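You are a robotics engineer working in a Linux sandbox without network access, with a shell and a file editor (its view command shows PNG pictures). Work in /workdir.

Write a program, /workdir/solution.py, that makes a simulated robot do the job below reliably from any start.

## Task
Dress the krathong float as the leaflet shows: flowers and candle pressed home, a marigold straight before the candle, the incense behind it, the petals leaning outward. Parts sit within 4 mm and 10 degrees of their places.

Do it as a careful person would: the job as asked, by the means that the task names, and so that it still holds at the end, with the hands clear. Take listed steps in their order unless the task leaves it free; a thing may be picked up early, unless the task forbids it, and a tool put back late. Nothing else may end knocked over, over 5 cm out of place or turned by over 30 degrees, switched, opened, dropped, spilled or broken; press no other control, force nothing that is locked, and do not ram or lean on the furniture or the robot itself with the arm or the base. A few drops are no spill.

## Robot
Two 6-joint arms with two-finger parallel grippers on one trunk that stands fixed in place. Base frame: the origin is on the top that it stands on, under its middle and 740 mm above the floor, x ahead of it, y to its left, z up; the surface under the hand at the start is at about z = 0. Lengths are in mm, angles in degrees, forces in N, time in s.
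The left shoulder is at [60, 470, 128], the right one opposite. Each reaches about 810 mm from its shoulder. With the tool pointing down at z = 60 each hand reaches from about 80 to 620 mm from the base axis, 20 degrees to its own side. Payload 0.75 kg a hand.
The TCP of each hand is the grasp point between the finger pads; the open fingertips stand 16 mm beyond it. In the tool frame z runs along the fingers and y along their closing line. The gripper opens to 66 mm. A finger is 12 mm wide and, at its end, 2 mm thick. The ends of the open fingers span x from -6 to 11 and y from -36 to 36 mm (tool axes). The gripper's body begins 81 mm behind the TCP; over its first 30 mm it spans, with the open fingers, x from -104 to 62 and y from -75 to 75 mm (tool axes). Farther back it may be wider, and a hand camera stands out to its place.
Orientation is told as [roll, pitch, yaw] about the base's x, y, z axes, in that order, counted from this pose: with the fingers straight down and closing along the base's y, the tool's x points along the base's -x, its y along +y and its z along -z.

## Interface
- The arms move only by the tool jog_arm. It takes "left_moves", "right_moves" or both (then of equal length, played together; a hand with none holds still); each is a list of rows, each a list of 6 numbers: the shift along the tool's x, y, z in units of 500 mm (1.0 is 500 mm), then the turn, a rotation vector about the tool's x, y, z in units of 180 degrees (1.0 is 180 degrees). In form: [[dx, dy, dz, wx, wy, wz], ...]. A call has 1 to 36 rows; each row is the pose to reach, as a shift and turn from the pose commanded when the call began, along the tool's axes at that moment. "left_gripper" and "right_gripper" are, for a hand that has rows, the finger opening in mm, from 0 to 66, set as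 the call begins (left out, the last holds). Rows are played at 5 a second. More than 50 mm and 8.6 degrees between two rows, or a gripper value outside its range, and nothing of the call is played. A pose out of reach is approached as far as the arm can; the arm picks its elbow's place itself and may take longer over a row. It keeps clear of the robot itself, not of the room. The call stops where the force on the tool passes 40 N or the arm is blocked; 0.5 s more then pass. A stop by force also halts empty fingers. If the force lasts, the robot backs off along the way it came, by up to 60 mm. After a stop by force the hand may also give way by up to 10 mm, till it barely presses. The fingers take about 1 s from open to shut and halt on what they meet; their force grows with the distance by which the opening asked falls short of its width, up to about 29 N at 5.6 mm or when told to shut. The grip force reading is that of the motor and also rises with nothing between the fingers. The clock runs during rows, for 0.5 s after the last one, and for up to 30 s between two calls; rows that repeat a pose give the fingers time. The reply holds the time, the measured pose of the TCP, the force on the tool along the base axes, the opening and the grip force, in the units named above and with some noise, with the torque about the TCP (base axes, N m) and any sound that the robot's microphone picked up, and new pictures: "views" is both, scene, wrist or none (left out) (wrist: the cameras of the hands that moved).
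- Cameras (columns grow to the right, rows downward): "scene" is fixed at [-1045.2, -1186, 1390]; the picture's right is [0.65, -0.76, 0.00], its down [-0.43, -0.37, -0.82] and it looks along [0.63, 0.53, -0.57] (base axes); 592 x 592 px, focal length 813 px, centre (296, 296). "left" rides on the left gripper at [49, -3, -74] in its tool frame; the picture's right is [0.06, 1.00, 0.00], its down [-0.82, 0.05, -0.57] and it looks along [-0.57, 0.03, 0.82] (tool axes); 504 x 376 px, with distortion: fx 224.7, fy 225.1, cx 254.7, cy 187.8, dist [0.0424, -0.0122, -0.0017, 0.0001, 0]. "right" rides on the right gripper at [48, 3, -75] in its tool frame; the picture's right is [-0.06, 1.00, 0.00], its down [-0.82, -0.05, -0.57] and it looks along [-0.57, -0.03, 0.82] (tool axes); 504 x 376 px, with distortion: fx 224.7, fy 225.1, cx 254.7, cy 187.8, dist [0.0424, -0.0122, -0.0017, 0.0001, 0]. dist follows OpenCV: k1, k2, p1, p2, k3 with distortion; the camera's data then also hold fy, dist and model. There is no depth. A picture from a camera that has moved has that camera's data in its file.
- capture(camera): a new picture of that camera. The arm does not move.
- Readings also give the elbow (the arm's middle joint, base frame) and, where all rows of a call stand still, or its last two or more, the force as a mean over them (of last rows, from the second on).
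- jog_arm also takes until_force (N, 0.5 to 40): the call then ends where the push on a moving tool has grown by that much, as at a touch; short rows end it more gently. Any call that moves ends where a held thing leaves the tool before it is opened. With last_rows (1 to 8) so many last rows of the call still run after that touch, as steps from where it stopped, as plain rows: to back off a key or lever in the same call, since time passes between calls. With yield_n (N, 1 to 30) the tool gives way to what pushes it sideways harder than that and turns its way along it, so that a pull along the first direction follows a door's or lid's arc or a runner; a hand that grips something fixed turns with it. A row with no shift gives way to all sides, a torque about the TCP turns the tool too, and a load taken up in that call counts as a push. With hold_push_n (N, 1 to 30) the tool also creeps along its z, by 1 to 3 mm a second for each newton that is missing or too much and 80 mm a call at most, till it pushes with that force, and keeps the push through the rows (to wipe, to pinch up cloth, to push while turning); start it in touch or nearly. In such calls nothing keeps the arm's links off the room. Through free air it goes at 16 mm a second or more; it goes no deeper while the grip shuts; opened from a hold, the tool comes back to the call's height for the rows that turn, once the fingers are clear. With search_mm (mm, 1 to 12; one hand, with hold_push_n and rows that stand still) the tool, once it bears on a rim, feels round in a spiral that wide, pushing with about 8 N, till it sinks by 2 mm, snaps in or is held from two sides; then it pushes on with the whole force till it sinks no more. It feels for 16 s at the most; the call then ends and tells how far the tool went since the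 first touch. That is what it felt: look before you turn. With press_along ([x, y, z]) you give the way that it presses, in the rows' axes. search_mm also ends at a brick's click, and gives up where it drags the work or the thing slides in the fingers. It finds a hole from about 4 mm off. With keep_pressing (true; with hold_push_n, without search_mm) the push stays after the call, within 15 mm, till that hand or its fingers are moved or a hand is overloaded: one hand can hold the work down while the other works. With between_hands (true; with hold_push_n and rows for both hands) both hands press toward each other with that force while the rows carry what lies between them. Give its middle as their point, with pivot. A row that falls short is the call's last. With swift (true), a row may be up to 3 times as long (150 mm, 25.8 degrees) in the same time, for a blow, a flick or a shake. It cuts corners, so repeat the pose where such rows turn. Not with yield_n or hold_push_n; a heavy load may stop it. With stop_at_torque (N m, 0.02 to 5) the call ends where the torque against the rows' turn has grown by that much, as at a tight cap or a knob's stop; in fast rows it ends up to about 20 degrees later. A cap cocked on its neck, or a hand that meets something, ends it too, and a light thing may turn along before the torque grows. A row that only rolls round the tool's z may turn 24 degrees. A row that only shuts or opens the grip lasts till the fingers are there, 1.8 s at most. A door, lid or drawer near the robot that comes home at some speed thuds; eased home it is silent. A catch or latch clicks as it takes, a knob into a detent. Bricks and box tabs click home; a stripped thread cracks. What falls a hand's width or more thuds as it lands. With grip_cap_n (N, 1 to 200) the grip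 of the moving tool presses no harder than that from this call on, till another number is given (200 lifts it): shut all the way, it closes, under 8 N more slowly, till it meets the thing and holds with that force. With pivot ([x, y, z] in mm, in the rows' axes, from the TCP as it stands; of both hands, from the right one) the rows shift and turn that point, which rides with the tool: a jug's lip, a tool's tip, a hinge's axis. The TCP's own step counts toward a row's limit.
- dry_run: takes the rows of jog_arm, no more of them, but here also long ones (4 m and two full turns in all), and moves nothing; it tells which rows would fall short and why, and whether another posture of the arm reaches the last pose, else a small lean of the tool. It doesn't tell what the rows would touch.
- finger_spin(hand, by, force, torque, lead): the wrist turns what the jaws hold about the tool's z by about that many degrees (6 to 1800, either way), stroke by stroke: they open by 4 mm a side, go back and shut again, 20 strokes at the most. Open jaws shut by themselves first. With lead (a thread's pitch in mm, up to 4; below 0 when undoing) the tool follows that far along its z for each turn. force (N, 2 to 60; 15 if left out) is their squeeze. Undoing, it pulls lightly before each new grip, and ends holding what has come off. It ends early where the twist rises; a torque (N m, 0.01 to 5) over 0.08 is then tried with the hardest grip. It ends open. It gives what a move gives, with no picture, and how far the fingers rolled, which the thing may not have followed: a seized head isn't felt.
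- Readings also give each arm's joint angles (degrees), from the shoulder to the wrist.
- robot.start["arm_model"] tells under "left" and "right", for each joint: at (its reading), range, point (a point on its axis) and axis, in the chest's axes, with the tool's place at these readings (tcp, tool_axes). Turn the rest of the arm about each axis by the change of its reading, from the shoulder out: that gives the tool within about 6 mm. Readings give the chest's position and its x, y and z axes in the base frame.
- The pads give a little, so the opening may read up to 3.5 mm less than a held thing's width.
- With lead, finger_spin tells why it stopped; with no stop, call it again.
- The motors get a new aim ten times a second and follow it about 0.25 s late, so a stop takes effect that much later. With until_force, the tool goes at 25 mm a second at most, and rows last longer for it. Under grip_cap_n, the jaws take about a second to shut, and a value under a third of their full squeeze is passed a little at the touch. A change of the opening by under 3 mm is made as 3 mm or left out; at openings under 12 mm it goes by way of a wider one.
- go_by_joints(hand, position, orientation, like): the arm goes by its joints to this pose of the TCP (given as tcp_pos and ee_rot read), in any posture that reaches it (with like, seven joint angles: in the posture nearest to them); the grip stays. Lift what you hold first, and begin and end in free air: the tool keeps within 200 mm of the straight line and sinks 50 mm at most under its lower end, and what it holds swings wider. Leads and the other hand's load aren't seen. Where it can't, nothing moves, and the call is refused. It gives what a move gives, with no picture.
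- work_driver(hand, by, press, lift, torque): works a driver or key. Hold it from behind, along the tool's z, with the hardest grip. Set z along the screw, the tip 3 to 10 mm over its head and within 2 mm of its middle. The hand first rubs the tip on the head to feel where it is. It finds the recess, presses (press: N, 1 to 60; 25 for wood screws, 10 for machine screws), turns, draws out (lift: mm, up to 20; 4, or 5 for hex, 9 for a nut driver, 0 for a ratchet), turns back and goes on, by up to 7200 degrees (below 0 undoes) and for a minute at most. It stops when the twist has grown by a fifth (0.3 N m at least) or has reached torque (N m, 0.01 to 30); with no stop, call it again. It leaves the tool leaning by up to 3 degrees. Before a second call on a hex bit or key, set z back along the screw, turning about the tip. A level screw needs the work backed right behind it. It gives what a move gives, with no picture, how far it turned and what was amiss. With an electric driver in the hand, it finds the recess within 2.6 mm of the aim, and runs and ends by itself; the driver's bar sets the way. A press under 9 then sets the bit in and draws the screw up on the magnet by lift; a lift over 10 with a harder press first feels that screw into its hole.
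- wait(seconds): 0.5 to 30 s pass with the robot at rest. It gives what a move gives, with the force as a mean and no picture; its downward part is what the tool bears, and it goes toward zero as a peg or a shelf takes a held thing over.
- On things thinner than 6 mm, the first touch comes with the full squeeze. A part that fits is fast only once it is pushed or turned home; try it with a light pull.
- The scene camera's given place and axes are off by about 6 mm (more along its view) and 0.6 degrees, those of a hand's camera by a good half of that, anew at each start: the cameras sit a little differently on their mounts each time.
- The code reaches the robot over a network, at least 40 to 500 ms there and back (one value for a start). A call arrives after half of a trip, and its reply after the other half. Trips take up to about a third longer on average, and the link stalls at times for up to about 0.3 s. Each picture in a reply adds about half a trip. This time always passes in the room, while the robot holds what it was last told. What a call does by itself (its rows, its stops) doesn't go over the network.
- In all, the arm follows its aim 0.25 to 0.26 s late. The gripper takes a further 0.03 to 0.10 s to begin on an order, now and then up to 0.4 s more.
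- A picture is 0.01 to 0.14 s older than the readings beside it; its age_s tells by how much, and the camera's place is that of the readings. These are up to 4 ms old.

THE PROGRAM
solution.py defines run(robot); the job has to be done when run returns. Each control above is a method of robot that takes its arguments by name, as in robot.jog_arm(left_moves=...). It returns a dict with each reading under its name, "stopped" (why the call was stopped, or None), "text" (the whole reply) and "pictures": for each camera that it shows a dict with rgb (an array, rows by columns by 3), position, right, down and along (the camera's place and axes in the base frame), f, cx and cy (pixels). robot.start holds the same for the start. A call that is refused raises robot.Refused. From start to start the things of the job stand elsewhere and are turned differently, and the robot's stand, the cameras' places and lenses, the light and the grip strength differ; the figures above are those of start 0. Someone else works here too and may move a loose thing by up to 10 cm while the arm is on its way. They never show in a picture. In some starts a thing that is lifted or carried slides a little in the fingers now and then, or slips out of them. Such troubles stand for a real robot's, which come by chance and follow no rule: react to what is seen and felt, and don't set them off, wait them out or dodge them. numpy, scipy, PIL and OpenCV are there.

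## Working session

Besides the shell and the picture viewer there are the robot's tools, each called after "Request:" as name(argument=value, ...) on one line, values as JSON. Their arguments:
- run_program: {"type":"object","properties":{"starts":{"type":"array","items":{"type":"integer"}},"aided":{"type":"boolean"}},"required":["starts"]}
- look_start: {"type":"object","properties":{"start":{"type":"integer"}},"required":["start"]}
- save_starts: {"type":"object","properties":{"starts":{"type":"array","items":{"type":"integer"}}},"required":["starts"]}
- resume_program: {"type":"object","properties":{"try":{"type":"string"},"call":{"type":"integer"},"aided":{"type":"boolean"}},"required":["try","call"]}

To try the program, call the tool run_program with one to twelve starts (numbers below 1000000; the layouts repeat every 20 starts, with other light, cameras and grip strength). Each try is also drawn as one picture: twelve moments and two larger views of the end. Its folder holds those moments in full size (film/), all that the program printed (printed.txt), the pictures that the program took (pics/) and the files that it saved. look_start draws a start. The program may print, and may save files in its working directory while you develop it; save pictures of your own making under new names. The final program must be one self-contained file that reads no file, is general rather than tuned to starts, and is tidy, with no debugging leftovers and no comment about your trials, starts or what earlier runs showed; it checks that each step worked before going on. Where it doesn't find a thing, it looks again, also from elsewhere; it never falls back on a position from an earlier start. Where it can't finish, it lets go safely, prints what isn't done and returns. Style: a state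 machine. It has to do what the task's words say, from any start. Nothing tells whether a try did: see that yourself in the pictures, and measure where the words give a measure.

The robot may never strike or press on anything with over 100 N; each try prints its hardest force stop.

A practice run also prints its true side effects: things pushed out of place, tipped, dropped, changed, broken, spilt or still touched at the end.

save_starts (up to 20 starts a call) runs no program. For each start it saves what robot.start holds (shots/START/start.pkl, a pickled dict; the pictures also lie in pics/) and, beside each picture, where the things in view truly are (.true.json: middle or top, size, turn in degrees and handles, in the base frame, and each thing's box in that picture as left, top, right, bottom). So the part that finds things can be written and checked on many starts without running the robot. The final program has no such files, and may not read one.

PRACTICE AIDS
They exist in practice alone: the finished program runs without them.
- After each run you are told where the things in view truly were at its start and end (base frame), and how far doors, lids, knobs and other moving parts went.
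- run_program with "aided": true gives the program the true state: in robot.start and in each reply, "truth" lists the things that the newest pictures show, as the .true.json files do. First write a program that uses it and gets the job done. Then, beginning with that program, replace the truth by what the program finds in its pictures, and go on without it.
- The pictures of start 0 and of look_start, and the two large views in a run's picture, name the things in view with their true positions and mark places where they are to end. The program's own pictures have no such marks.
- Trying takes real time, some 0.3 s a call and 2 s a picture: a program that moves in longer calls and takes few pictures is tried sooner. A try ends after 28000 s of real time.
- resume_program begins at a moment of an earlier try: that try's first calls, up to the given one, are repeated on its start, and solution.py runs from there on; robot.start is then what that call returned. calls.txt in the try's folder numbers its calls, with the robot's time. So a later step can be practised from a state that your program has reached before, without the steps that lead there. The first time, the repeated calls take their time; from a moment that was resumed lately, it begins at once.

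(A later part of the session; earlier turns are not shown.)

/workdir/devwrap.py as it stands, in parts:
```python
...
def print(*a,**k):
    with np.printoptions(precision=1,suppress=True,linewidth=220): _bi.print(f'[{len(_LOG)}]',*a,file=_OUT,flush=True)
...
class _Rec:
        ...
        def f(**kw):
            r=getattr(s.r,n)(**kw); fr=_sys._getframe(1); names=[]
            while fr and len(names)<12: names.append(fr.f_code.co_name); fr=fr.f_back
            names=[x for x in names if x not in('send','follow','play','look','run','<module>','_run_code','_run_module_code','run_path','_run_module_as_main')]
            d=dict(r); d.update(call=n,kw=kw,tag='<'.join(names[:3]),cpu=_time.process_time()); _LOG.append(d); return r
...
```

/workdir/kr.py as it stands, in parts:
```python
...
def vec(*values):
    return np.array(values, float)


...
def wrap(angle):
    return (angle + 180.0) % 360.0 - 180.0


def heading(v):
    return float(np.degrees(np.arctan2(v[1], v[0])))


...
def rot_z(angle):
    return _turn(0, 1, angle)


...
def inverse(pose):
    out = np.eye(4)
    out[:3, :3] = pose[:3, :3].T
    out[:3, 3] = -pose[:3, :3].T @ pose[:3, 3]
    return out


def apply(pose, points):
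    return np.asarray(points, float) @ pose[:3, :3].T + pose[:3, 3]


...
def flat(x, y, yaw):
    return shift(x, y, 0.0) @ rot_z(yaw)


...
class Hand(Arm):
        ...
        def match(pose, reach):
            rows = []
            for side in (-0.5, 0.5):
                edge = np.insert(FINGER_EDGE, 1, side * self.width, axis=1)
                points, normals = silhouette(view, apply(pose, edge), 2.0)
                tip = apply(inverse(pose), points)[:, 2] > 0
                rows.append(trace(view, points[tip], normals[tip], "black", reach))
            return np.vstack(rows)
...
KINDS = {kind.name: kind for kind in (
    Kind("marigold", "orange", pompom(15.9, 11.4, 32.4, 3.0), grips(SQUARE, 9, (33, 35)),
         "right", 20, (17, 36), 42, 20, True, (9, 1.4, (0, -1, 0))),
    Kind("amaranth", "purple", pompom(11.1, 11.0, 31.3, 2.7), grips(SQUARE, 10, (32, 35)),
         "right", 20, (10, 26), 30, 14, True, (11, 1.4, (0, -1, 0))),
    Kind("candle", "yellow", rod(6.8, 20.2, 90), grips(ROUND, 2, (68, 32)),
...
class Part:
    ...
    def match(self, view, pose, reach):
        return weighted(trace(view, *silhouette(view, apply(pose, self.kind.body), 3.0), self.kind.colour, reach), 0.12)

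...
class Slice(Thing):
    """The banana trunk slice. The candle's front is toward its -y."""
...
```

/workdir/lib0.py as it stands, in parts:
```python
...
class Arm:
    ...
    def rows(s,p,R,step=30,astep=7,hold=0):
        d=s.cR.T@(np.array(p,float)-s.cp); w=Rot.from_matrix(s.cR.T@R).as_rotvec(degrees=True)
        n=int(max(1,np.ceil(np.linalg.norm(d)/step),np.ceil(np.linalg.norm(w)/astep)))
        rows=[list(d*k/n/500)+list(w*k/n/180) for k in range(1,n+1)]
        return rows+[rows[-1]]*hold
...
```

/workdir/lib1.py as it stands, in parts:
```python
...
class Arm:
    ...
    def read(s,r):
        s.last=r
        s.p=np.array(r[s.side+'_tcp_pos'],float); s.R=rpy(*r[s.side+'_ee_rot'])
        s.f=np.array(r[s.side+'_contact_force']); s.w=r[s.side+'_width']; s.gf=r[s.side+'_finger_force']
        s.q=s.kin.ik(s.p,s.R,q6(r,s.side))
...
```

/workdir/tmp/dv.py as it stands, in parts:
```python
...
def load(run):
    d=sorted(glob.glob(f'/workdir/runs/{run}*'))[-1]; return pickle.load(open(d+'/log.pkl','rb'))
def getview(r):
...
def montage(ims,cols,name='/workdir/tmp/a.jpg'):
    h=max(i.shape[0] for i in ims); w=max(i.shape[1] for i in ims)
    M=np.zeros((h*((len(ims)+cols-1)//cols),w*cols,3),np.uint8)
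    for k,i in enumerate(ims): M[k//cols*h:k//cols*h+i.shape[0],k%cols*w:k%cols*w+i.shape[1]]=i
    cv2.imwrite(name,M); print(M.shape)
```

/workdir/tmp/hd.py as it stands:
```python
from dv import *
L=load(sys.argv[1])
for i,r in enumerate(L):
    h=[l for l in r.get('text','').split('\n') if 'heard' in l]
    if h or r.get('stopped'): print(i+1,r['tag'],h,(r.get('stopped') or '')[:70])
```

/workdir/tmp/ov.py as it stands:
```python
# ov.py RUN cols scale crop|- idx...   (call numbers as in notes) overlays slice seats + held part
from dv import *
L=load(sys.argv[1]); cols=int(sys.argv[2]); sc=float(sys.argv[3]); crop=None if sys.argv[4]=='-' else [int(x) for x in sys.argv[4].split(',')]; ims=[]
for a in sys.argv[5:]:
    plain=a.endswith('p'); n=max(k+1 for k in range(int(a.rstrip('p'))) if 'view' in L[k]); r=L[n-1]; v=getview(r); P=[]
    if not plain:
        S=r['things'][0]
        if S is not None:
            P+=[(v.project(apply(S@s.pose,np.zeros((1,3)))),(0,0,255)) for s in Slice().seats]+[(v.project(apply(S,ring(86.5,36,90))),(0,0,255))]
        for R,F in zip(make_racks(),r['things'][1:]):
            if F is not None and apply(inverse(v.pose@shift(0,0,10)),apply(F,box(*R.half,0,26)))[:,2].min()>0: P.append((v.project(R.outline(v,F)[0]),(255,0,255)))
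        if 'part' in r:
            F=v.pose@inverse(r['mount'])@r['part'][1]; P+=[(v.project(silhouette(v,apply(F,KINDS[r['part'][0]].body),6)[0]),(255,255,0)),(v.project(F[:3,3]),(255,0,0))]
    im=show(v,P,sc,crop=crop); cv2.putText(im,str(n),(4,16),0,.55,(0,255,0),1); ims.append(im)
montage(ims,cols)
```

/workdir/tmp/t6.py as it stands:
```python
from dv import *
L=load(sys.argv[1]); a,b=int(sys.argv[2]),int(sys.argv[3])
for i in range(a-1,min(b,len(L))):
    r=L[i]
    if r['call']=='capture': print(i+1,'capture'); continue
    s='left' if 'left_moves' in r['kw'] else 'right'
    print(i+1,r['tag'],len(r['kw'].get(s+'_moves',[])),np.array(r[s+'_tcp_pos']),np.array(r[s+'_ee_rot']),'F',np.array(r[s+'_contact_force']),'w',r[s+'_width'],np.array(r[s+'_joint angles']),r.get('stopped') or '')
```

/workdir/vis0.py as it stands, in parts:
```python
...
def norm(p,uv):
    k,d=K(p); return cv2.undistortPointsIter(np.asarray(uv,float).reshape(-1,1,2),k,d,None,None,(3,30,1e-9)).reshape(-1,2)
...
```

Request:
run_program(starts=[1,3,5,6], aided=true)

```text
start 1: the program ran to its end; ended at 1079 s after 834 calls; force stops 1, the hardest at 49 N; side effects: krathong petal is still touched; picture: runs/021_start1/film.png
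truly, at the start (base frame, mm): banana trunk slice middle [243.0, 61.0, 18.0], turned 148.0 degrees; folded leaf petal middle [274.0, 422.0, 50.0], turned -115.0 degrees; folded leaf petal middle [236.0, 340.0, 50.0], turned -115.0 degrees; folded leaf petal middle [326.0, 397.0, 50.0], turned -115.0 degrees; folded leaf petal middle [288.0, 316.0, 50.0], turned -115.0 degrees; folded leaf petal middle [379.0, 373.0, 50.0], turned -115.0 degrees; folded leaf petal middle [341.0, 291.0, 50.0], turned -115.0 degrees; folded leaf petal middle [431.0, 348.0, 50.0], turned -115.0 degrees; folded leaf petal middle [393.0, 267.0, 50.0], turned -115.0 degrees; incense stick middle [252.0, -302.0, 74.0], turned -79.0 degrees; incense stick middle [301.0, -293.0, 74.0], turned -79.0 degrees; incense stick middle [350.0, -283.0, 74.0], turned -79.0 degrees; marigold flower middle [194.0, -130.0, 28.0], turned -83.0 degrees; globe amaranth flower middle [201.0, -184.0, 27.0], turned -83.0 degrees; marigold flower middle [249.0, -123.0, 28.0], turned -83.0 degrees; globe amaranth flower middle [256.0, -177.0, 27.0], turned -83.0 degrees
truly, at the end (base frame, mm): banana trunk slice middle [232.0, 118.0, 18.0], turned 146.0 degrees; folded leaf petal middle [274.0, 421.0, 50.0], turned -115.0 degrees; folded leaf petal middle [237.0, 339.0, 50.0], turned -115.0 degrees; folded leaf petal middle [327.0, 396.0, 50.0], turned -115.0 degrees; folded leaf petal middle [160.0, 70.0, 60.0], turned -56.0 degrees; folded leaf petal middle [233.0, 422.0, 244.0], turned 163.0 degrees; folded leaf petal middle [317.0, 101.0, 60.0], turned 79.0 degrees; folded leaf petal middle [215.0, 33.0, 60.0], turned -11.0 degrees; folded leaf petal middle [280.0, 46.0, 60.0], turned 34.0 degrees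; incense stick middle [223.0, 106.0, 84.0], turned -117.0 degrees; incense stick middle [212.0, 121.0, 84.0], turned 61.0 degrees; incense stick middle [239.0, 95.0, 84.0], turned 166.0 degrees; marigold flower middle [262.0, 162.0, 38.0], turned -162.0 degrees; globe amaranth flower middle [180.0, 108.0, 37.0], turned 118.0 degrees; marigold flower middle [203.0, 74.0, 38.0], turned -87.0 degrees; globe amaranth flower middle [242.0, 66.0, 37.0], turned 88.0 degrees
solution.py:250: RuntimeWarning: divide by zero encountered in divide
  return np.clip((value - zero) / (one - zero), 0.0, 1.0)
solution.py:250: RuntimeWarning: invalid value encountered in divide
  return np.clip((value - zero) / (one - zero), 0.0, 1.0)
[833] GIVEUP petal
[834] Not done: 4 x petal not set in the slice.

start 3: the program ran to its end; ended at 843 s after 614 calls; force stops 0; side effects: krathong petal is still touched; picture: runs/021_start3/film.png
truly, at the start (base frame, mm): banana trunk slice middle [201.0, 23.0, 18.0], turned 131.0 degrees; folded leaf petal middle [147.0, 294.0, 50.0], turned -73.0 degrees; folded leaf petal middle [173.0, 208.0, 50.0], turned -73.0 degrees; folded leaf petal middle [203.0, 311.0, 50.0], turned -73.0 degrees; folded leaf petal middle [229.0, 225.0, 50.0], turned -73.0 degrees; folded leaf petal middle [258.0, 328.0, 50.0], turned -73.0 degrees; folded leaf petal middle [284.0, 241.0, 50.0], turned -73.0 degrees; folded leaf petal middle [314.0, 344.0, 50.0], turned -73.0 degrees; folded leaf petal middle [340.0, 258.0, 50.0], turned -73.0 degrees; incense stick middle [269.0, -354.0, 74.0], turned -91.0 degrees; incense stick middle [319.0, -355.0, 74.0], turned -91.0 degrees; incense stick middle [369.0, -356.0, 74.0], turned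 -91.0 degrees; marigold flower middle [141.0, -176.0, 28.0], turned -89.0 degrees; globe amaranth flower middle [141.0, -231.0, 27.0], turned -89.0 degrees; marigold flower middle [196.0, -175.0, 28.0], turned -89.0 degrees; globe amaranth flower middle [196.0, -230.0, 27.0], turned -89.0 degrees
truly, at the end (base frame, mm): banana trunk slice middle [228.0, 90.0, 18.0], turned 115.0 degrees; folded leaf petal middle [238.0, 420.0, 243.0], turned 164.0 degrees; folded leaf petal middle [169.0, 26.0, 60.0], turned -43.0 degrees; folded leaf petal middle [236.0, 226.0, 50.0], turned -74.0 degrees; folded leaf petal middle [142.0, 86.0, 60.0], turned -88.0 degrees; folded leaf petal middle [315.0, 93.0, 60.0], turned 92.0 degrees; folded leaf petal middle [232.0, 3.0, 60.0], turned 2.0 degrees; folded leaf petal middle [293.0, 31.0, 60.0], turned 47.0 degrees; incense stick middle [223.0, 66.0, 84.0], turned -118.0 degrees; incense stick middle [214.0, 81.0, 84.0], turned -148.0 degrees; incense stick middle [211.0, 98.0, 84.0], turned 152.0 degrees; marigold flower middle [206.0, 138.0, 38.0], turned -142.0 degrees; globe amaranth flower middle [278.0, 71.0, 37.0], turned -127.0 degrees; marigold flower middle [251.0, 41.0, 38.0], turned 62.0 degrees; globe amaranth flower middle [179.0, 108.0, 37.0], turned 5.0 degrees; marigold flower middle [276.0, 112.0, 38.0], turned 103.0 degrees
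solution.py:250: RuntimeWarning: divide by zero encountered in divide
  return np.clip((value - zero) / (one - zero), 0.0, 1.0)
solution.py:250: RuntimeWarning: invalid value encountered in divide
  return np.clip((value - zero) / (one - zero), 0.0, 1.0)
[613] GIVEUP petal
[614] Not done: 3 x petal not set in the slice.

start 5: the program ran to its end; ended at 1172 s after 758 calls; force stops 0; side effects: none; picture: runs/021_start5/film.png
truly, at the start (base frame, mm): banana trunk slice middle [375.0, 156.0, 18.0], turned 167.0 degrees; folded leaf petal middle [217.0, 412.0, 50.0], turned -82.0 degrees; folded leaf petal middle [230.0, 323.0, 50.0], turned -82.0 degrees; folded leaf petal middle [274.0, 420.0, 50.0], turned -82.0 degrees; folded leaf petal middle [287.0, 331.0, 50.0], turned -82.0 degrees; folded leaf petal middle [331.0, 429.0, 50.0], turned -82.0 degrees; folded leaf petal middle [345.0, 340.0, 50.0], turned -82.0 degrees; folded leaf petal middle [389.0, 437.0, 50.0], turned -82.0 degrees; folded leaf petal middle [402.0, 348.0, 50.0], turned -82.0 degrees; incense stick middle [314.0, -248.0, 74.0], turned -85.0 degrees; incense stick middle [364.0, -244.0, 74.0], turned -85.0 degrees; incense stick middle [414.0, -240.0, 74.0], turned -85.0 degrees; marigold flower middle [283.0, -42.0, 28.0], turned -94.0 degrees; globe amaranth flower middle [279.0, -97.0, 27.0], turned -94.0 degrees; marigold flower middle [338.0, -45.0, 28.0], turned -94.0 degrees; globe amaranth flower middle [334.0, -100.0, 27.0], turned -94.0 degrees
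truly, at the end (base frame, mm): banana trunk slice middle [233.0, 85.0, 18.0], turned 169.0 degrees; folded leaf petal middle [216.0, 171.0, 60.0], turned -168.0 degrees; folded leaf petal middle [161.0, 133.0, 60.0], turned -123.0 degrees; folded leaf petal middle [281.0, 158.0, 60.0], turned 147.0 degrees; folded leaf petal middle [306.0, 37.0, 60.0], turned 57.0 degrees; folded leaf petal middle [318.0, 103.0, 60.0], turned 102.0 degrees; folded leaf petal middle [186.0, 13.0, 60.0], turned -33.0 degrees; folded leaf petal middle [148.0, 68.0, 60.0], turned -78.0 degrees; folded leaf petal middle [251.0, 0.0, 60.0], turned 12.0 degrees; incense stick middle [210.0, 75.0, 84.0], turned 112.0 degrees; incense stick middle [233.0, 68.0, 84.0], turned 115.0 degrees; incense stick middle [251.0, 72.0, 84.0], turned -162.0 degrees; marigold flower middle [243.0, 137.0, 38.0], turned 140.0 degrees; globe amaranth flower middle [277.0, 115.0, 37.0], turned -160.0 degrees; marigold flower middle [181.0, 95.0, 38.0], turned 48.0 degrees; globe amaranth flower middle [263.0, 42.0, 37.0], turned 22.0 degrees
[757] == choose
[757] == finish

start 6: the program ran to its end; ended at 985 s after 730 calls; force stops 0; side effects: krathong flower broken; picture: runs/021_start6/film.png
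truly, at the start (base frame, mm): banana trunk slice middle [344.0, 40.0, 18.0], turned 107.0 degrees; folded leaf petal middle [152.0, 329.0, 50.0], turned -93.0 degrees; folded leaf petal middle [147.0, 239.0, 50.0], turned -93.0 degrees; folded leaf petal middle [210.0, 326.0, 50.0], turned -93.0 degrees; folded leaf petal middle [205.0, 236.0, 50.0], turned -93.0 degrees; folded leaf petal middle [267.0, 323.0, 50.0], turned -93.0 degrees; folded leaf petal middle [263.0, 233.0, 50.0], turned -93.0 degrees; folded leaf petal middle [325.0, 319.0, 50.0], turned -93.0 degrees; folded leaf petal middle [321.0, 230.0, 50.0], turned -93.0 degrees; incense stick middle [243.0, -327.0, 74.0], turned -78.0 degrees; incense stick middle [292.0, -317.0, 74.0], turned -78.0 degrees; incense stick middle [341.0, -306.0, 74.0], turned -78.0 degrees; marigold flower middle [183.0, -152.0, 28.0], turned -89.0 degrees; globe amaranth flower middle [184.0, -207.0, 27.0], turned -89.0 degrees; marigold flower middle [238.0, -151.0, 28.0], turned -89.0 degrees; globe amaranth flower middle [239.0, -206.0, 27.0], turned -89.0 degrees
truly, at the end (base frame, mm): banana trunk slice middle [264.0, 107.0, 18.0], turned 102.0 degrees; folded leaf petal middle [214.0, 178.0, 60.0], turned -145.0 degrees; folded leaf petal middle [193.0, 57.0, 60.0], turned -55.0 degrees; folded leaf petal middle [281.0, 192.0, 60.0], turned 170.0 degrees; folded leaf petal middle [350.0, 91.0, 60.0], turned 80.0 degrees; folded leaf petal middle [179.0, 122.0, 60.0], turned -100.0 degrees; folded leaf petal middle [314.0, 35.0, 60.0], turned 35.0 degrees; folded leaf petal middle [336.0, 156.0, 60.0], turned 125.0 degrees; folded leaf petal middle [249.0, 21.0, 60.0], turned -10.0 degrees; incense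 stick middle [260.0, 87.0, 84.0], turned -103.0 degrees; incense stick middle [247.0, 106.0, 84.0], turned -156.0 degrees; incense stick middle [249.0, 119.0, 84.0], turned -167.0 degrees; marigold flower middle [316.0, 118.0, 38.0], turned 73.0 degrees; globe amaranth flower middle [293.0, 151.0, 37.0], turned -145.0 degrees; marigold flower middle [276.0, 55.0, 38.0], turned 39.0 degrees; globe amaranth flower middle [236.0, 62.0, 37.0], turned -53.0 degrees
solution.py:250: RuntimeWarning: divide by zero encountered in divide
  return np.clip((value - zero) / (one - zero), 0.0, 1.0)
solution.py:250: RuntimeWarning: invalid value encountered in divide
  return np.clip((value - zero) / (one - zero), 0.0, 1.0)
[729] == choose
[729] == finish
```

```bash
cd /workdir/tmp && cat > sm.py <<'E'
import sys,glob,re
for run in sys.argv[1:]:
  for d in sorted(glob.glob(f'/workdir/runs/{run}*')):
    out=[]; cur=dict(k='',t='')
    out.append(cur); last=''
    for l in open(d+'/notes.txt'):
        n=l.split(']')[0][1:]; m=re.match(r'\[(\d+)\] (\w+) pick cost',l)
        if m:
            k=m[2][0].upper()
            if cur.get('done',1): cur=dict(k=k,t='',done=0,b=0); out.append(cur)
            else: cur['t']+='r'
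        if 'BLOCKED' in l: cur['t']+='b'
        if 'not tracked' in l: cur['t']+=f'(nt@{n})'
        if '] press' in l and 'True' in l and int(l.split()[2])>27: cur['t']+=l.split()[2]
        if '== release' in l: cur['done']=1
        if '] after False' in l: cur['t']+=f'(af@{n})'
        if '] sunk' in l and float(l.split()[2])>-15: cur['t']+=f'(sunk{l.split()[2]}@{n})'
        if 'TROUBLE' in l: cur['t']+=f' !{n}:'+l.split('TROUBLE')[1].strip().replace('the ','')[:46]
        for w in ('LOST','MISSING','GIVEUP','Traceback','FOUND','Not done'):
            if w in l: cur['t']+=f' {w}@{n}'
    print(d.split('/')[-1],n,' '.join(c['k']+c['t'] for c in out)[:700])
E
python sm.py 021
```

```text
021_start1 834  !44:slice is not where it was !51:slice is not where it was M M M M A Abb A A C I !294:right arm stopped: stopped in row 3 (right hanr I Ib P !398:slice is not where it was !409:slice is not where it wasb P !452:slice is not where it wasb !470:slice is not where it was(sunk-13.57@483) P P(sunk-14.87@529) Pbbbbbbbbbbbbbbbbbbbbbbbbbbbbb GIVEUP@833 Not done@834
021_start3 614  M M Mb Mb Ab A A A C I Ib I P P P !418:slice is not where it was P(af@459) Pb Pb !509:slice is not where it wasb !523:slice is not where it wasbb !547:slice is not where it wasb !561:slice is not where it wasbb !585:slice is not where it wasb !599:slice is not where it wasb !613:slice is not where it was GIVEUP@613 Not done@614
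021_start5 757  M M Mb Mb31 A A A Abb Cb Ib Ibb Ibbbbb Pbbbbbbbbbb P(af@603) P P(af@647) P Pbbb(af@719) P P(af@757)
021_start6 729  !44:slice is not where it was M M M M Ab A Abbbbbbbbb Ab C I I I P P !487:slice is not where it was !498:slice is not where it wasb !512:slice is not where it was(sunk-14.8@525) Pb(af@562) P P(af@606) Pbb P(af@667) Pbbb !709:slice is not where it was(sunk-12.78@723)(af@729)
```

```bash
cd /workdir/tmp; grep -E "^\[(59[0-9]|60[0-9]|61[0-9])\]" ../runs/021_start1/notes.txt | grep -v == | cut -c1-130 | head -32; python ov.py 021_start1 3 1.05 - 398 409 452 600 603 605
```

```text
[590] creep [ 1.2 -0.4  0.1] left over [-1.6  2.1 -5.7]
[591] entered [ 0.7 -2.6  2.1] [-3.3  4.3  8.5]
[591] BLOCKED
[592] agree 38 39 51 0 1 0
[592] slice [229.9 118.3] 146.5 trim [ 0.3 -0.1  0.1] n 89 doubt [0.36, 0.39, 0.46, 0.19, 0.15, 0.27]
[592] in hand [-0.5  0.2 -0.   0.  -0.1 -0. ] 17 33 False
[592] off [ 0.2 -1.8  1.7] turn [ 0.8  1.  -0.2]
[596] agree 41 41 70 0 3 0
[596] slice [230.1 118.2] 146.5 trim [ 0.3 -0.1  0.1] n 111 doubt [0.43, 0.48, 0.61, 0.27, 0.21, 0.27]
[596] in hand [ 0.2 -0.2  0.   0.1  0.3  0. ] 19 23 False
[596] off [-1.1 -0.7 15.2] turn [ 0.5  0.3 -0.1]
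[597] creep [ 0.9  0.3 -0.3] left over [-0.6 -0.6  1.2]
[598] creep [ 0.5 -0.2 -0.2] left over [-1.1 -0.1 -2.3]
[599] agree 39 41 50 0 1 0
[599] slice [230.1 118.3] 146.5 trim [ 0.4 -0.1  0.1] n 89 doubt [0.46, 0.46, 0.55, 0.23, 0.18, 0.3]
[599] in hand [ 0.1 -0.2  0.   0.1  0.2  0. ] 26 36 False
[599] off [1.2 0.4 6.4] turn [ 1.1  0.2 -0.1]
[600] creep [ 1.5 -0.2 -0.7] left over [-0.1  1.1 -2.1]
[601] entered [ 1.5 -1.7 -1.7] [-2.2  3.   7.3]
[601] BLOCKED
[602] agree 34 40 40 0 1 0
[602] slice [229.9 118.1] 146.5 trim [ 0.4 -0.1  0.1] n 74 doubt [0.44, 0.43, 0.55, 0.23, 0.18, 0.28]
[602] in hand [ 0.1 -0.2  0.  -0.1  0.3  0. ] 20 22 False
[602] off [ 1.5 -1.5 -2.1] turn [1.4 1.  0.2]
[606] agree 40 40 67 0 1 0
[606] slice [230.2 118.2] 146.5 trim [ 0.2 -0.1  0.1] n 107 doubt [0.45, 0.51, 0.67, 0.29, 0.23, 0.29]
[606] in hand [-0.   0.  -0.   0.2  0.  -0. ] 18 32 False
[606] off [-0.4  1.2 15.5] turn [ 0.2 -0.5  0.1]
[607] creep [ 1.  -0.2 -0.6] left over [1.5 0.2 2.1]
[608] creep [ 0.3  0.3 -0.3] left over [1.5 0.4 0.3]
[609] agree 39 41 65 0 1 0
[609] slice [230.1 118.3] 146.6 trim [ 0.3 -0.1  0.1] n 104 doubt [0.37, 0.42, 0.58, 0.26, 0.2, 0.27]
(790, 1587, 3)
```

View /workdir/tmp/a.jpg

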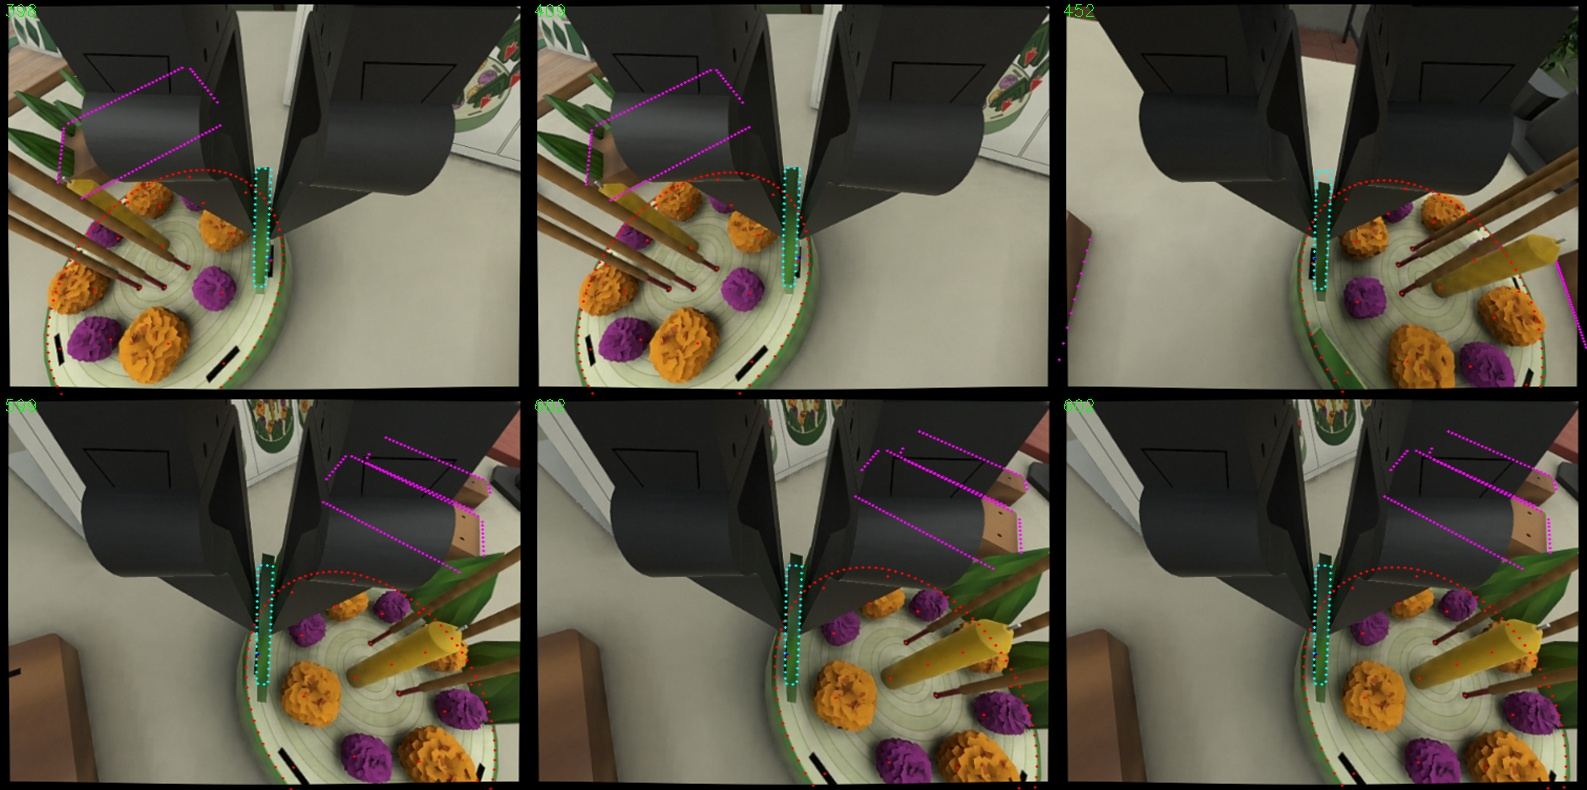

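```bash
cd /workdir/tmp && python - <<'E'
from dv import *
L=load('021_start1'); r=L[598]
for t in r['truth'][:1]+[t for t in r['truth'] if 'petal' in t['name']][:4]: print({k:v for k,v in t.items() if k!='box'})
print(r.keys())
E
```

```text
{'name': 'banana trunk slice', 'centre': [232.0, 118.0, 18.0], 'size': [178.0, 178.0, 36.0], 'yaw': 146.0, 'tilt': 0, 'foot_top_z': [0.0, 36.0]}
{'name': 'folded leaf petal', 'centre': [274.0, 421.0, 50.0], 'size': [52.0, 19.0, 84.0], 'yaw': -115.0, 'tilt': 4, 'foot_top_z': [7.0, 92.0]}
{'name': 'folded leaf petal', 'centre': [237.0, 339.0, 50.0], 'size': [52.0, 19.0, 84.0], 'yaw': -115.0, 'tilt': 4, 'foot_top_z': [7.0, 92.0]}
{'name': 'folded leaf petal', 'centre': [327.0, 396.0, 50.0], 'size': [52.0, 19.0, 84.0], 'yaw': -115.0, 'tilt': 4, 'foot_top_z': [7.0, 92.0]}
{'name': 'folded leaf petal', 'centre': [160.0, 70.0, 60.0], 'size': [52.0, 19.0, 84.0], 'yaw': -56.0, 'tilt': 3, 'foot_top_z': [17.0, 102.0]}
dict_keys(['stopped', 'text', 'taken', 'truth', 'pictures', 'call', 'kw', 'tag', 'cpu', 'view', 'white', 'mount', 'doubt', 'width', 'part', 'gripped', 'things', 'filled', 'racked', 'seat'])
```

```bash
cd /workdir/tmp && cat > pe.py <<'E'
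from dv import *
def truth_local(r):
    """true centre of held petal in the true slice frame"""
    T=r['truth']; s=[t for t in T if 'slice' in t['name']]
    if not s: return None
    S=flat(*s[0]['centre'][:2],s[0]['yaw']); P=[t for t in T if 'petal' in t['name'] and t['centre'][2]>63]
    return (apply(inverse(S),P[0]['centre']),P[0]['yaw']-s[0]['yaw'],P[0]['tilt']) if P else None
if __name__=='__main__':
  for run in sys.argv[1:]:
    L=load(run); rows={}; key=None
    for i,r in enumerate(L):
        if r['tag'].startswith('grip<pick'): key=i+1
        if 'part' in r and r['part'][0]=='petal' and r['tag'].startswith('sight') and 'align' in r['tag']:
            t=truth_local(r)
            if t is None: continue
            H=r['view']@inverse(r['mount']); F=inverse(r['things'][0])@H@r['part'][1]
            e=F[:3,:3].T@(t[0]-apply(F,vec(7,0,42))); cam=np.sign(apply(inverse(r['part'][1]),r['mount'][:3,3])[1])
            rows.setdefault(key,[]).append([e[0],e[1]*cam,e[2],t[2],wrap(t[1]-heading(F[:,0])-90)])
    for k,v in rows.items(): v=np.array(v); print(run,k,len(v),'first',v[:2].mean(0),'all',v.mean(0))
E
python pe.py 021_start1 021_start3 021_start5 021_start6
```

```text
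021_start1 390 8 first [-1.2 -0.4 -0.9  1.   0.2] all [-1.5 -0.5 -0.9  1.1  0.3]
021_start1 443 7 first [-2.3  0.2 -7.   1.5 -0.5] all [-2.   0.9 -5.3  1.  -0.3]
021_start1 494 2 first [-1.7  0.5  0.5  1.5  0. ] all [-1.7  0.5  0.5  1.5  0. ]
021_start1 518 2 first [-0.4  1.2  1.2  1.5  0.1] all [-0.4  1.2  1.2  1.5  0.1]
021_start1 541 58 first [-1.6  0.1 -4.   2.5 -0.5] all [-1.9  4.4 -3.5 23.9 -5.9]
021_start3 368 2 first [-1.7 -0.2  0.4  1.   0.2] all [-1.7 -0.2  0.4  1.   0.2]
021_start3 390 2 first [-1.3 -0.5 -0.2  1.   0.3] all [-1.3 -0.5 -0.2  1.   0.3]
021_start3 410 4 first [-0.9  0.2  0.1  2.5  0.5] all [-0.8 -0.  -0.   2.2  0.5]
021_start3 442 2 first [-0.9 -0.7  1.5  0.5  0.3] all [-0.9 -0.7  1.5  0.5  0.3]
021_start3 466 4 first [-0.9  2.4  0.5  1.5 -0.3] all [-1.1  1.3  0.1  1.2 -0.2]
021_start3 498 18 first [-0.5  0.6  1.3  2.   0.1] all [-1.1 -0.1  0.2  1.9 -0.1]
021_start5 466 22 first [-0.2  1.2  0.   2.  -0.1] all [-1.1  0.9 -0.3  1.9 -0.3]
021_start5 588 2 first [-1.3 -0.3  0.1  1.5  0.9] all [-1.3 -0.3  0.1  1.5  0.9]
021_start5 609 2 first [-0.2  0.1  0.1  1.5  0.1] all [-0.2  0.1  0.1  1.5  0.1]
021_start5 630 2 first [-1.2  0.   0.3  2.   0.7] all [-1.2  0.   0.3  2.   0.7]
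021_start5 653 2 first [-0.5 -0.  -0.2  1.   0.4] all [-0.5 -0.  -0.2  1.   0.4]
021_start5 676 8 first [-1.6  0.7  0.   1.5  0.4] all [-1.7  0.7  0.1  2.1  0.5]
021_start5 724 2 first [-1.5  0.8 -0.2  1.   0.8] all [-1.5  0.8 -0.2  1.   0.8]
021_start5 743 2 first [-1.3  0.6  0.6  1.5  0.1] all [-1.3  0.6  0.6  1.5  0.1]
021_start6 457 2 first [-1.   0.8 -0.2  1.   0.6] all [-1.   0.8 -0.2  1.   0.6]
021_start6 478 8 first [-0.6 -0.2 -0.6  0.5  0.1] all [-1.2 -0.2 -0.8  0.8  0.1]
021_start6 536 4 first [-1.2  0.  -0.   3.   0.4] all [-1.7 -0.1 -0.5  2.8  0.6]
021_start6 569 2 first [-0.5  1.3  1.1  2.5  0.5] all [-0.5  1.3  1.1  2.5  0.5]
021_start6 590 2 first [-1.8  0.3 -1.6  1.   0.3] all [-1.8  0.3 -1.6  1.   0.3]
021_start6 611 6 first [-0.7  0.1 -0.6  2.5  0.1] all [-0.9  0.2 -0.1  1.2 -0.1]
021_start6 652 2 first [-0.5  1.1  1.4  1.5  0.3] all [-0.5  1.1  1.4  1.5  0.3]
021_start6 672 10 first [-1.4  1.3 -0.   1.5  0.1] all [-1.3  0.6 -1.1  1.7  0.2]
```

```bash
cd /workdir/tmp && cat > en.py <<'E'
from dv import *
import re
def attempts(pat):
  out=[]
  for d in sorted(glob.glob(f'/workdir/runs/{pat}*')):
    L=pickle.load(open(d+'/log.pkl','rb')); N=open(d+'/notes.txt').read().split('\n'); left=None
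    for k,l in enumerate(N):
        m=re.match(r'\[(\d+)\] entered \[(.*?)\] \[(.*?)\]',l)
        if not m: continue
        i=int(m[1]); off=np.array(m[2].split(),float); r=[x for x in L[:i] if 'part' in x][-1]; ok='sink' in N[k+1]
        S=r['things'][0]@Slice().seats[r['seat']].pose; kind=r['part'][0]; yaw=heading(r['view'][:3,2]) 
        o=rot_z(-yaw)[:3,:3]@off
        if kind=='petal': o=np.r_[off@S[:3,1]*np.sign(S[:3,1]@r['view'][:3,2]),off@S[:3,0],off[2]]
        F=r['view']@inverse(r['mount'])@r['part'][1]
        out.append((d[-10:],i,kind,ok,o,float(m[3].split()[2]),wrap(heading(F[:,0])-heading(S[:,0]))))
  return out
if __name__=='__main__':
    A=[a for p in sys.argv[1:] for a in attempts(p)]; ims=[]
    for kind in KINDS:
        im=np.full((320,320,3),255,np.uint8); f=lambda o:(int(160+o[1]*30),int(160-o[0]*30))
        for r in (1,2,3,4): cv2.circle(im,(160,160),30*r,(210,210,210))
        for a in A:
            if a[2]==kind: cv2.circle(im,f(a[4]),3,(0,160,0) if a[3] else (0,0,255) if a[4][2]>-.8 else (255,0,0),-1)
        n=[a[3] for a in A if a[2]==kind]; cv2.putText(im,f'{kind} {sum(n)}/{len(n)}',(4,14),0,.5,(0,0,0)); ims.append(im)
    montage(ims,5)
E
python en.py 021; python - <<'E'
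from en import *
for a in attempts('021_start5')+attempts('021_start6'):
    if (a[2]=='petal' and a[1]<600 and '5' in a[0][-1]) or (a[2]=='amaranth' and a[0][-1]=='6'): print(a[1],a[2][:3],int(a[3]),a[4],a[5],end=' | ')
E
```

```text
(320, 1600, 3)
477 pet 0 [ 0.3 -1.2 -0.3] 4.0 | 487 pet 0 [-0.  -0.2  0. ] 4.4 | 497 pet 0 [ 0.1  0.1 -0.4] 8.7 | 507 pet 0 [-0.3  0.5  0.2] 3.4 | 517 pet 0 [ 1.3 -1.  -0.3] 5.9 | 527 pet 0 [-0.1  0.7 -0.3] 10.5 | 537 pet 0 [ 0.2 -2.1  0.1] 2.4 | 547 pet 0 [ 0.9  0.7 -0.1] 6.4 | 557 pet 0 [-1.1 -2.2 -0.1] 3.9 | 567 pet 0 [ 1.6 -1.7 -0.2] 7.3 | 576 pet 1 [-0.1  1.1 -2.3] -0.6 | 597 pet 1 [ 0.2  0.6 -2.5] 1.8 | 174 ama 0 [ 0.3 -0.1 -0.6] 6.3 | 183 ama 1 [ 0.2  1.2 -3.7] 2.1 | 206 ama 1 [ 1.   0.3 -4.1] 1.2 | 228 ama 0 [-0.4 -0.3 -1.8] 2.5 | 238 ama 0 [-0.5 -0.5  2. ] 5.7 | 248 ama 0 [-0.3  0.7 -1. ] 2.5 | 258 ama 0 [ 1.2 -0.1  2.1] 8.7 | 268 ama 0 [1.4 1.2 1.1] 6.4 | 278 ama 0 [-1.2  0.6  0.4] 7.0 | 288 ama 0 [ 1.1 -2.4  1.6] 6.0 | 298 ama 0 [1.  0.4 0.9] 7.4 | 308 ama 0 [-2.1 -0.1  0.9] 7.1 | 318 ama 1 [ 2.6  1.  -4. ] 0.3 | 341 ama 0 [1.4 2.2 0.2] 7.0 | 350 ama 1 [-0.1  1.3 -3.5] 0.7 | 
```

View /workdir/tmp/a.jpg

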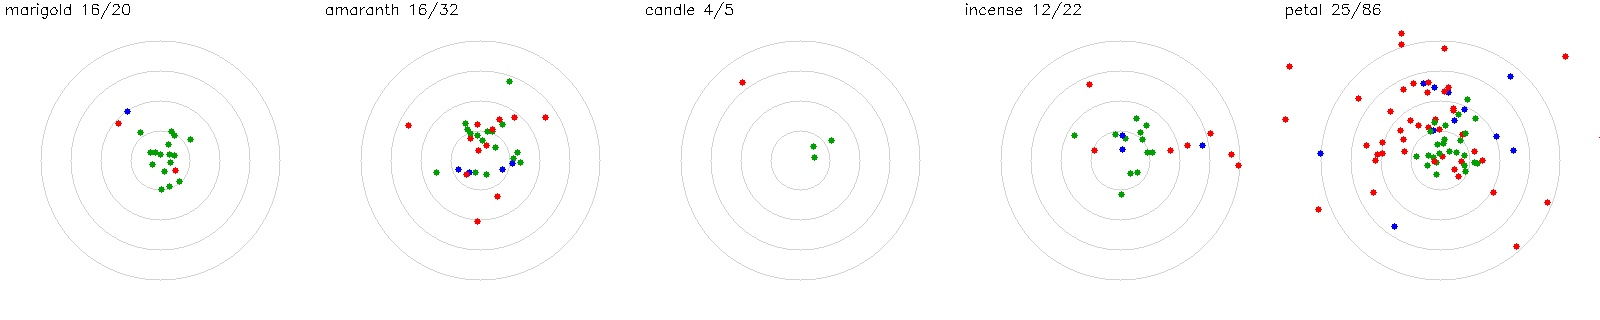

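```bash
cd /workdir/tmp && cat tipz.py; grep -E "^\[(22[0-9]|23[0-9]|24[0-9])\]" ../runs/021_start6/notes.txt | grep -E "in hand|width|off " | cut -c1-100; python tipz.py 021_start6 6 45 221 226 229 236 239 259
```

```text
# tipz.py RUN cols idx... : zoom on the held part's point
from dv import *
L=load(sys.argv[1]); ims=[]; R=int(sys.argv[3]) ; sc=int(240/R/2)
for a in sys.argv[4:]:
    n=max(k+1 for k in range(int(a)) if 'view' in L[k]); r=L[n-1]; v=getview(r)
    F=v.pose@inverse(r['mount'])@r['part'][1]; c=v.project(F[:3,3]); x,y=(v.size-1-c).astype(int)
    im=show(v,[(c,(255,0,0))],sc,crop=(x-R,y-R,x+R,y+R)); cv2.putText(im,f"{n} {r['part'][0][:4]}",(4,14),0,.45,(0,0,255),1); ims.append(im)
montage(ims,int(sys.argv[2]))
[221] in hand [ 0.8  0.   0.2  0.  -0.5 -0. ] 15 18 True
[221] off [-0.3  0.6 27.7] turn [-0.7  0.1  0.5]
[223] in hand [ 0.7 -0.1  0.1 -0.3 -0.8 -0. ] 15 18 True
[223] off [-1.4 -1.  14.8] turn [ 0.1  0.4 -0.3]
[226] in hand [-0.7 -0.   0.2 -0.2  2.   0. ] 6 20 True
[226] off [ 4.3 -1.7  2.1] turn [-1.4 -2.4 -0.5]
[229] in hand [ 0.6 -0.1  0.3 -0.2  0.5 -0. ] 15 22 True
[229] off [-0.6  0.3 -2.5] turn [-1.   0.2 -0.8]
[233] in hand [ 0.   0.  -0.1  0.  -0.2  0. ] 6 13 True
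[233] off [ 2.6  0.2 19.2] turn [-0.1 -0.1  0.1]
[236] in hand [-2.5 -0.1 -0.4 -0.1  2.4  0. ] 13 13 True
[236] off [ 4.4 -1.3  2. ] turn [-1.9 -1.2 -0.1]
[239] in hand [-0.   0.  -0.2  0.2 -0.2  0. ] 6 17 True
[239] off [-2.7  1.2  1.7] turn [-1.1  2.9 -0.4]
[243] in hand [ 0.2  0.  -0.   0.1 -0.   0. ] 12 17 True
[243] off [ 1.  -0.9 16.8] turn [-0.1  0.   0.2]
[246] in hand [-0.7 -0.1  0.2 -0.2  1.9 -0. ] 13 20 True
[246] off [ 2.2 -2.3  0.7] turn [-1.5 -1.  -0.1]
[249] in hand [-0.1 -0.3  0.1 -0.7  1.  -0. ] 14 20 True
[249] off [ 0.2 -0.2 -1.7] turn [-0.7  0.1 -0.3]
(180, 1080, 3)
```

```bash
cd /workdir/tmp && python ov.py 021_start6 4 2.6 177,150,327,300 221 223 226 229 236 239 246 259; python t6.py 021_start6 222 229 | cut -c1-110
```

```text
(780, 1560, 3)
222 go<align 2 [273.5 -25.9  83.7] [  2.5 -32.4 166.9] F [ 6.9  8.3 -1.1] w 15.7 [  53.3   40.8    0.    61.5 
223 capture
224 creep<align 4 [274.1 -25.2  78.5] [  2.4 -32.4 166.8] F [-2.5 -2.9  1.2] w 15.7 [  53.3   41.3    0.    61
225 creep<align 4 [276.  -25.3  71.1] [  3.1 -32.1 166.4] F [-6.  -8.  -0.8] w 15.7 [  53.2   42.2    0.    61
226 capture
227 creep<enter 5 [274.  -23.2  69.1] [  3.  -33.  166.1] F [1.  0.9 3.2] w 15.7 [  53.2   42.5    0.    61.5 
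228 lean_on<enter 2 [273.8 -23.8  66.5] [  3.4 -33.2 165.9] F [0.7 0.4 2.5] w 15.7 [  53.2   42.8    0.    61.
229 capture
```

View /workdir/tmp/a.jpg

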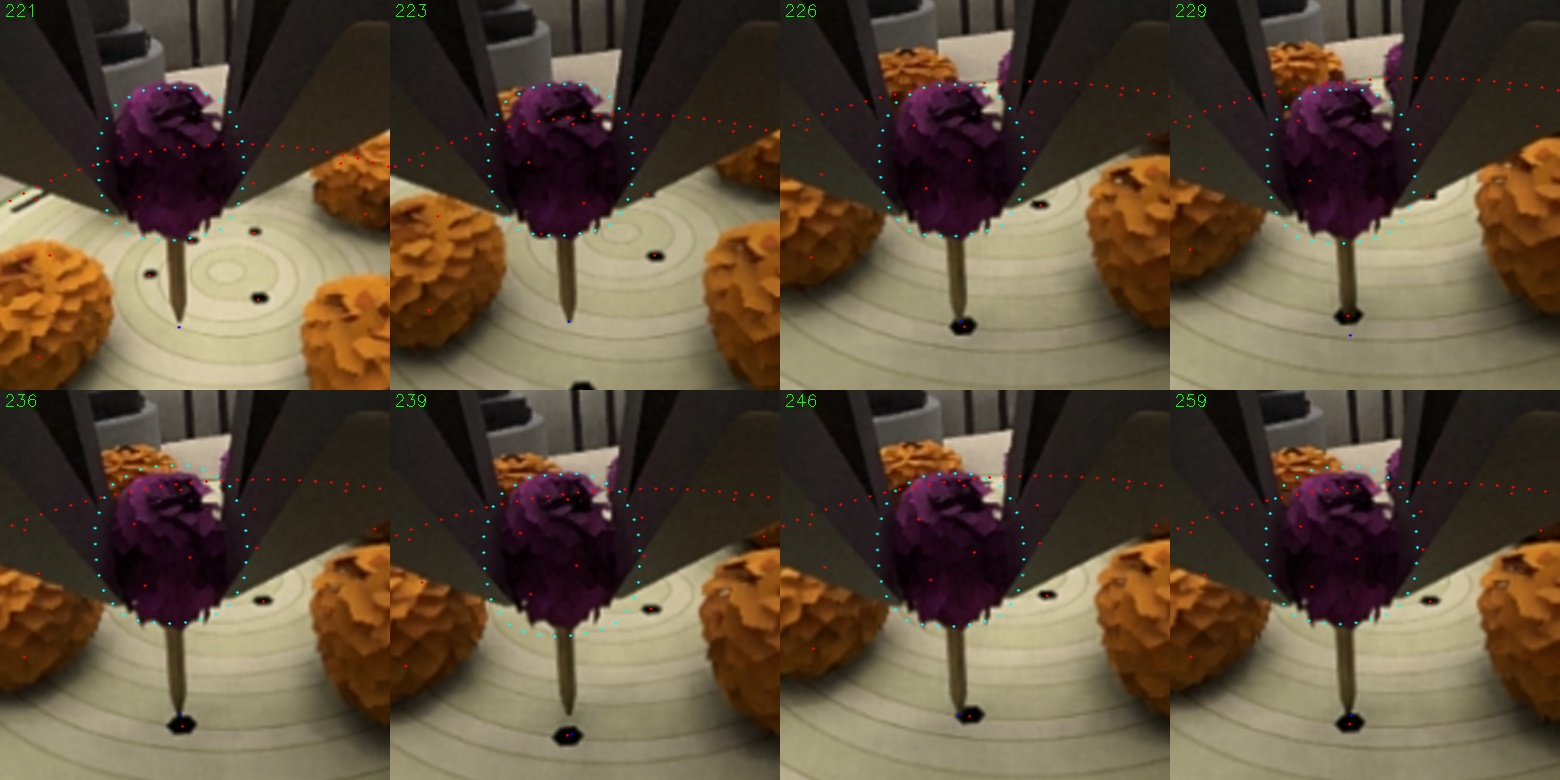

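```bash
cd /workdir/tmp && python hd.py 021_start6 | cut -c1-110; python hd.py 021_start1 | grep -v snap | cut -c1-200; python - <<'E'
from dv import *
L=load('021_start6')
print([(i+1,r['tag'][:9],np.array(r['right_contact_force']).round().tolist(),r['right_width'],r['right_finger_force']) for i,r in enumerate(L[:360]) if 'right_moves' in r['kw'] and i>155 and (np.linalg.norm(r['right_contact_force'])>17 or r['tag'].startswith('grip<pick'))])
print({str({k:v for k,v in t.items() if k not in('box','centre','yaw','foot_top_z','tilt')}) for r in L for t in r.get('truth',[]) if 'flower' in t['name']})
E
python ov.py 021_start6 4 2.6 177,150,327,300 167p 199p 221p 334p
```

```text
81 bear<sink ['heard: snap'] 
106 bear<sink ['heard: snap'] 
130 bear<sink ['heard: snap'] 
155 bear<sink ['heard: snap'] 
186 bear<sink ['heard: snap'] 
209 bear<sink ['heard: snap'] 
321 bear<sink ['heard: snap'] 
353 bear<sink ['heard: snap'] 
376 bear<sink ['heard: snap'] 
294 go<pick [] stopped in row 3 (right hand): the force on the tool passed its limit 
[(164, 'grip<pick', [1.0, 2.0, 2.0], 15.0, 10.8), (196, 'grip<pick', [1.0, 1.0, 2.0], 15.4, 12.0), (218, 'grip<pick', [-0.0, -2.0, 3.0], 15.7, 12.1), (331, 'grip<pick', [-1.0, 0.0, 4.0], 15.7, 12.1)]
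{"{'name': 'marigold flower', 'size': [32.0, 32.0, 44.0]}", "{'name': 'globe amaranth flower', 'size': [22.0, 22.0, 42.0]}"}
(390, 1560, 3)
```

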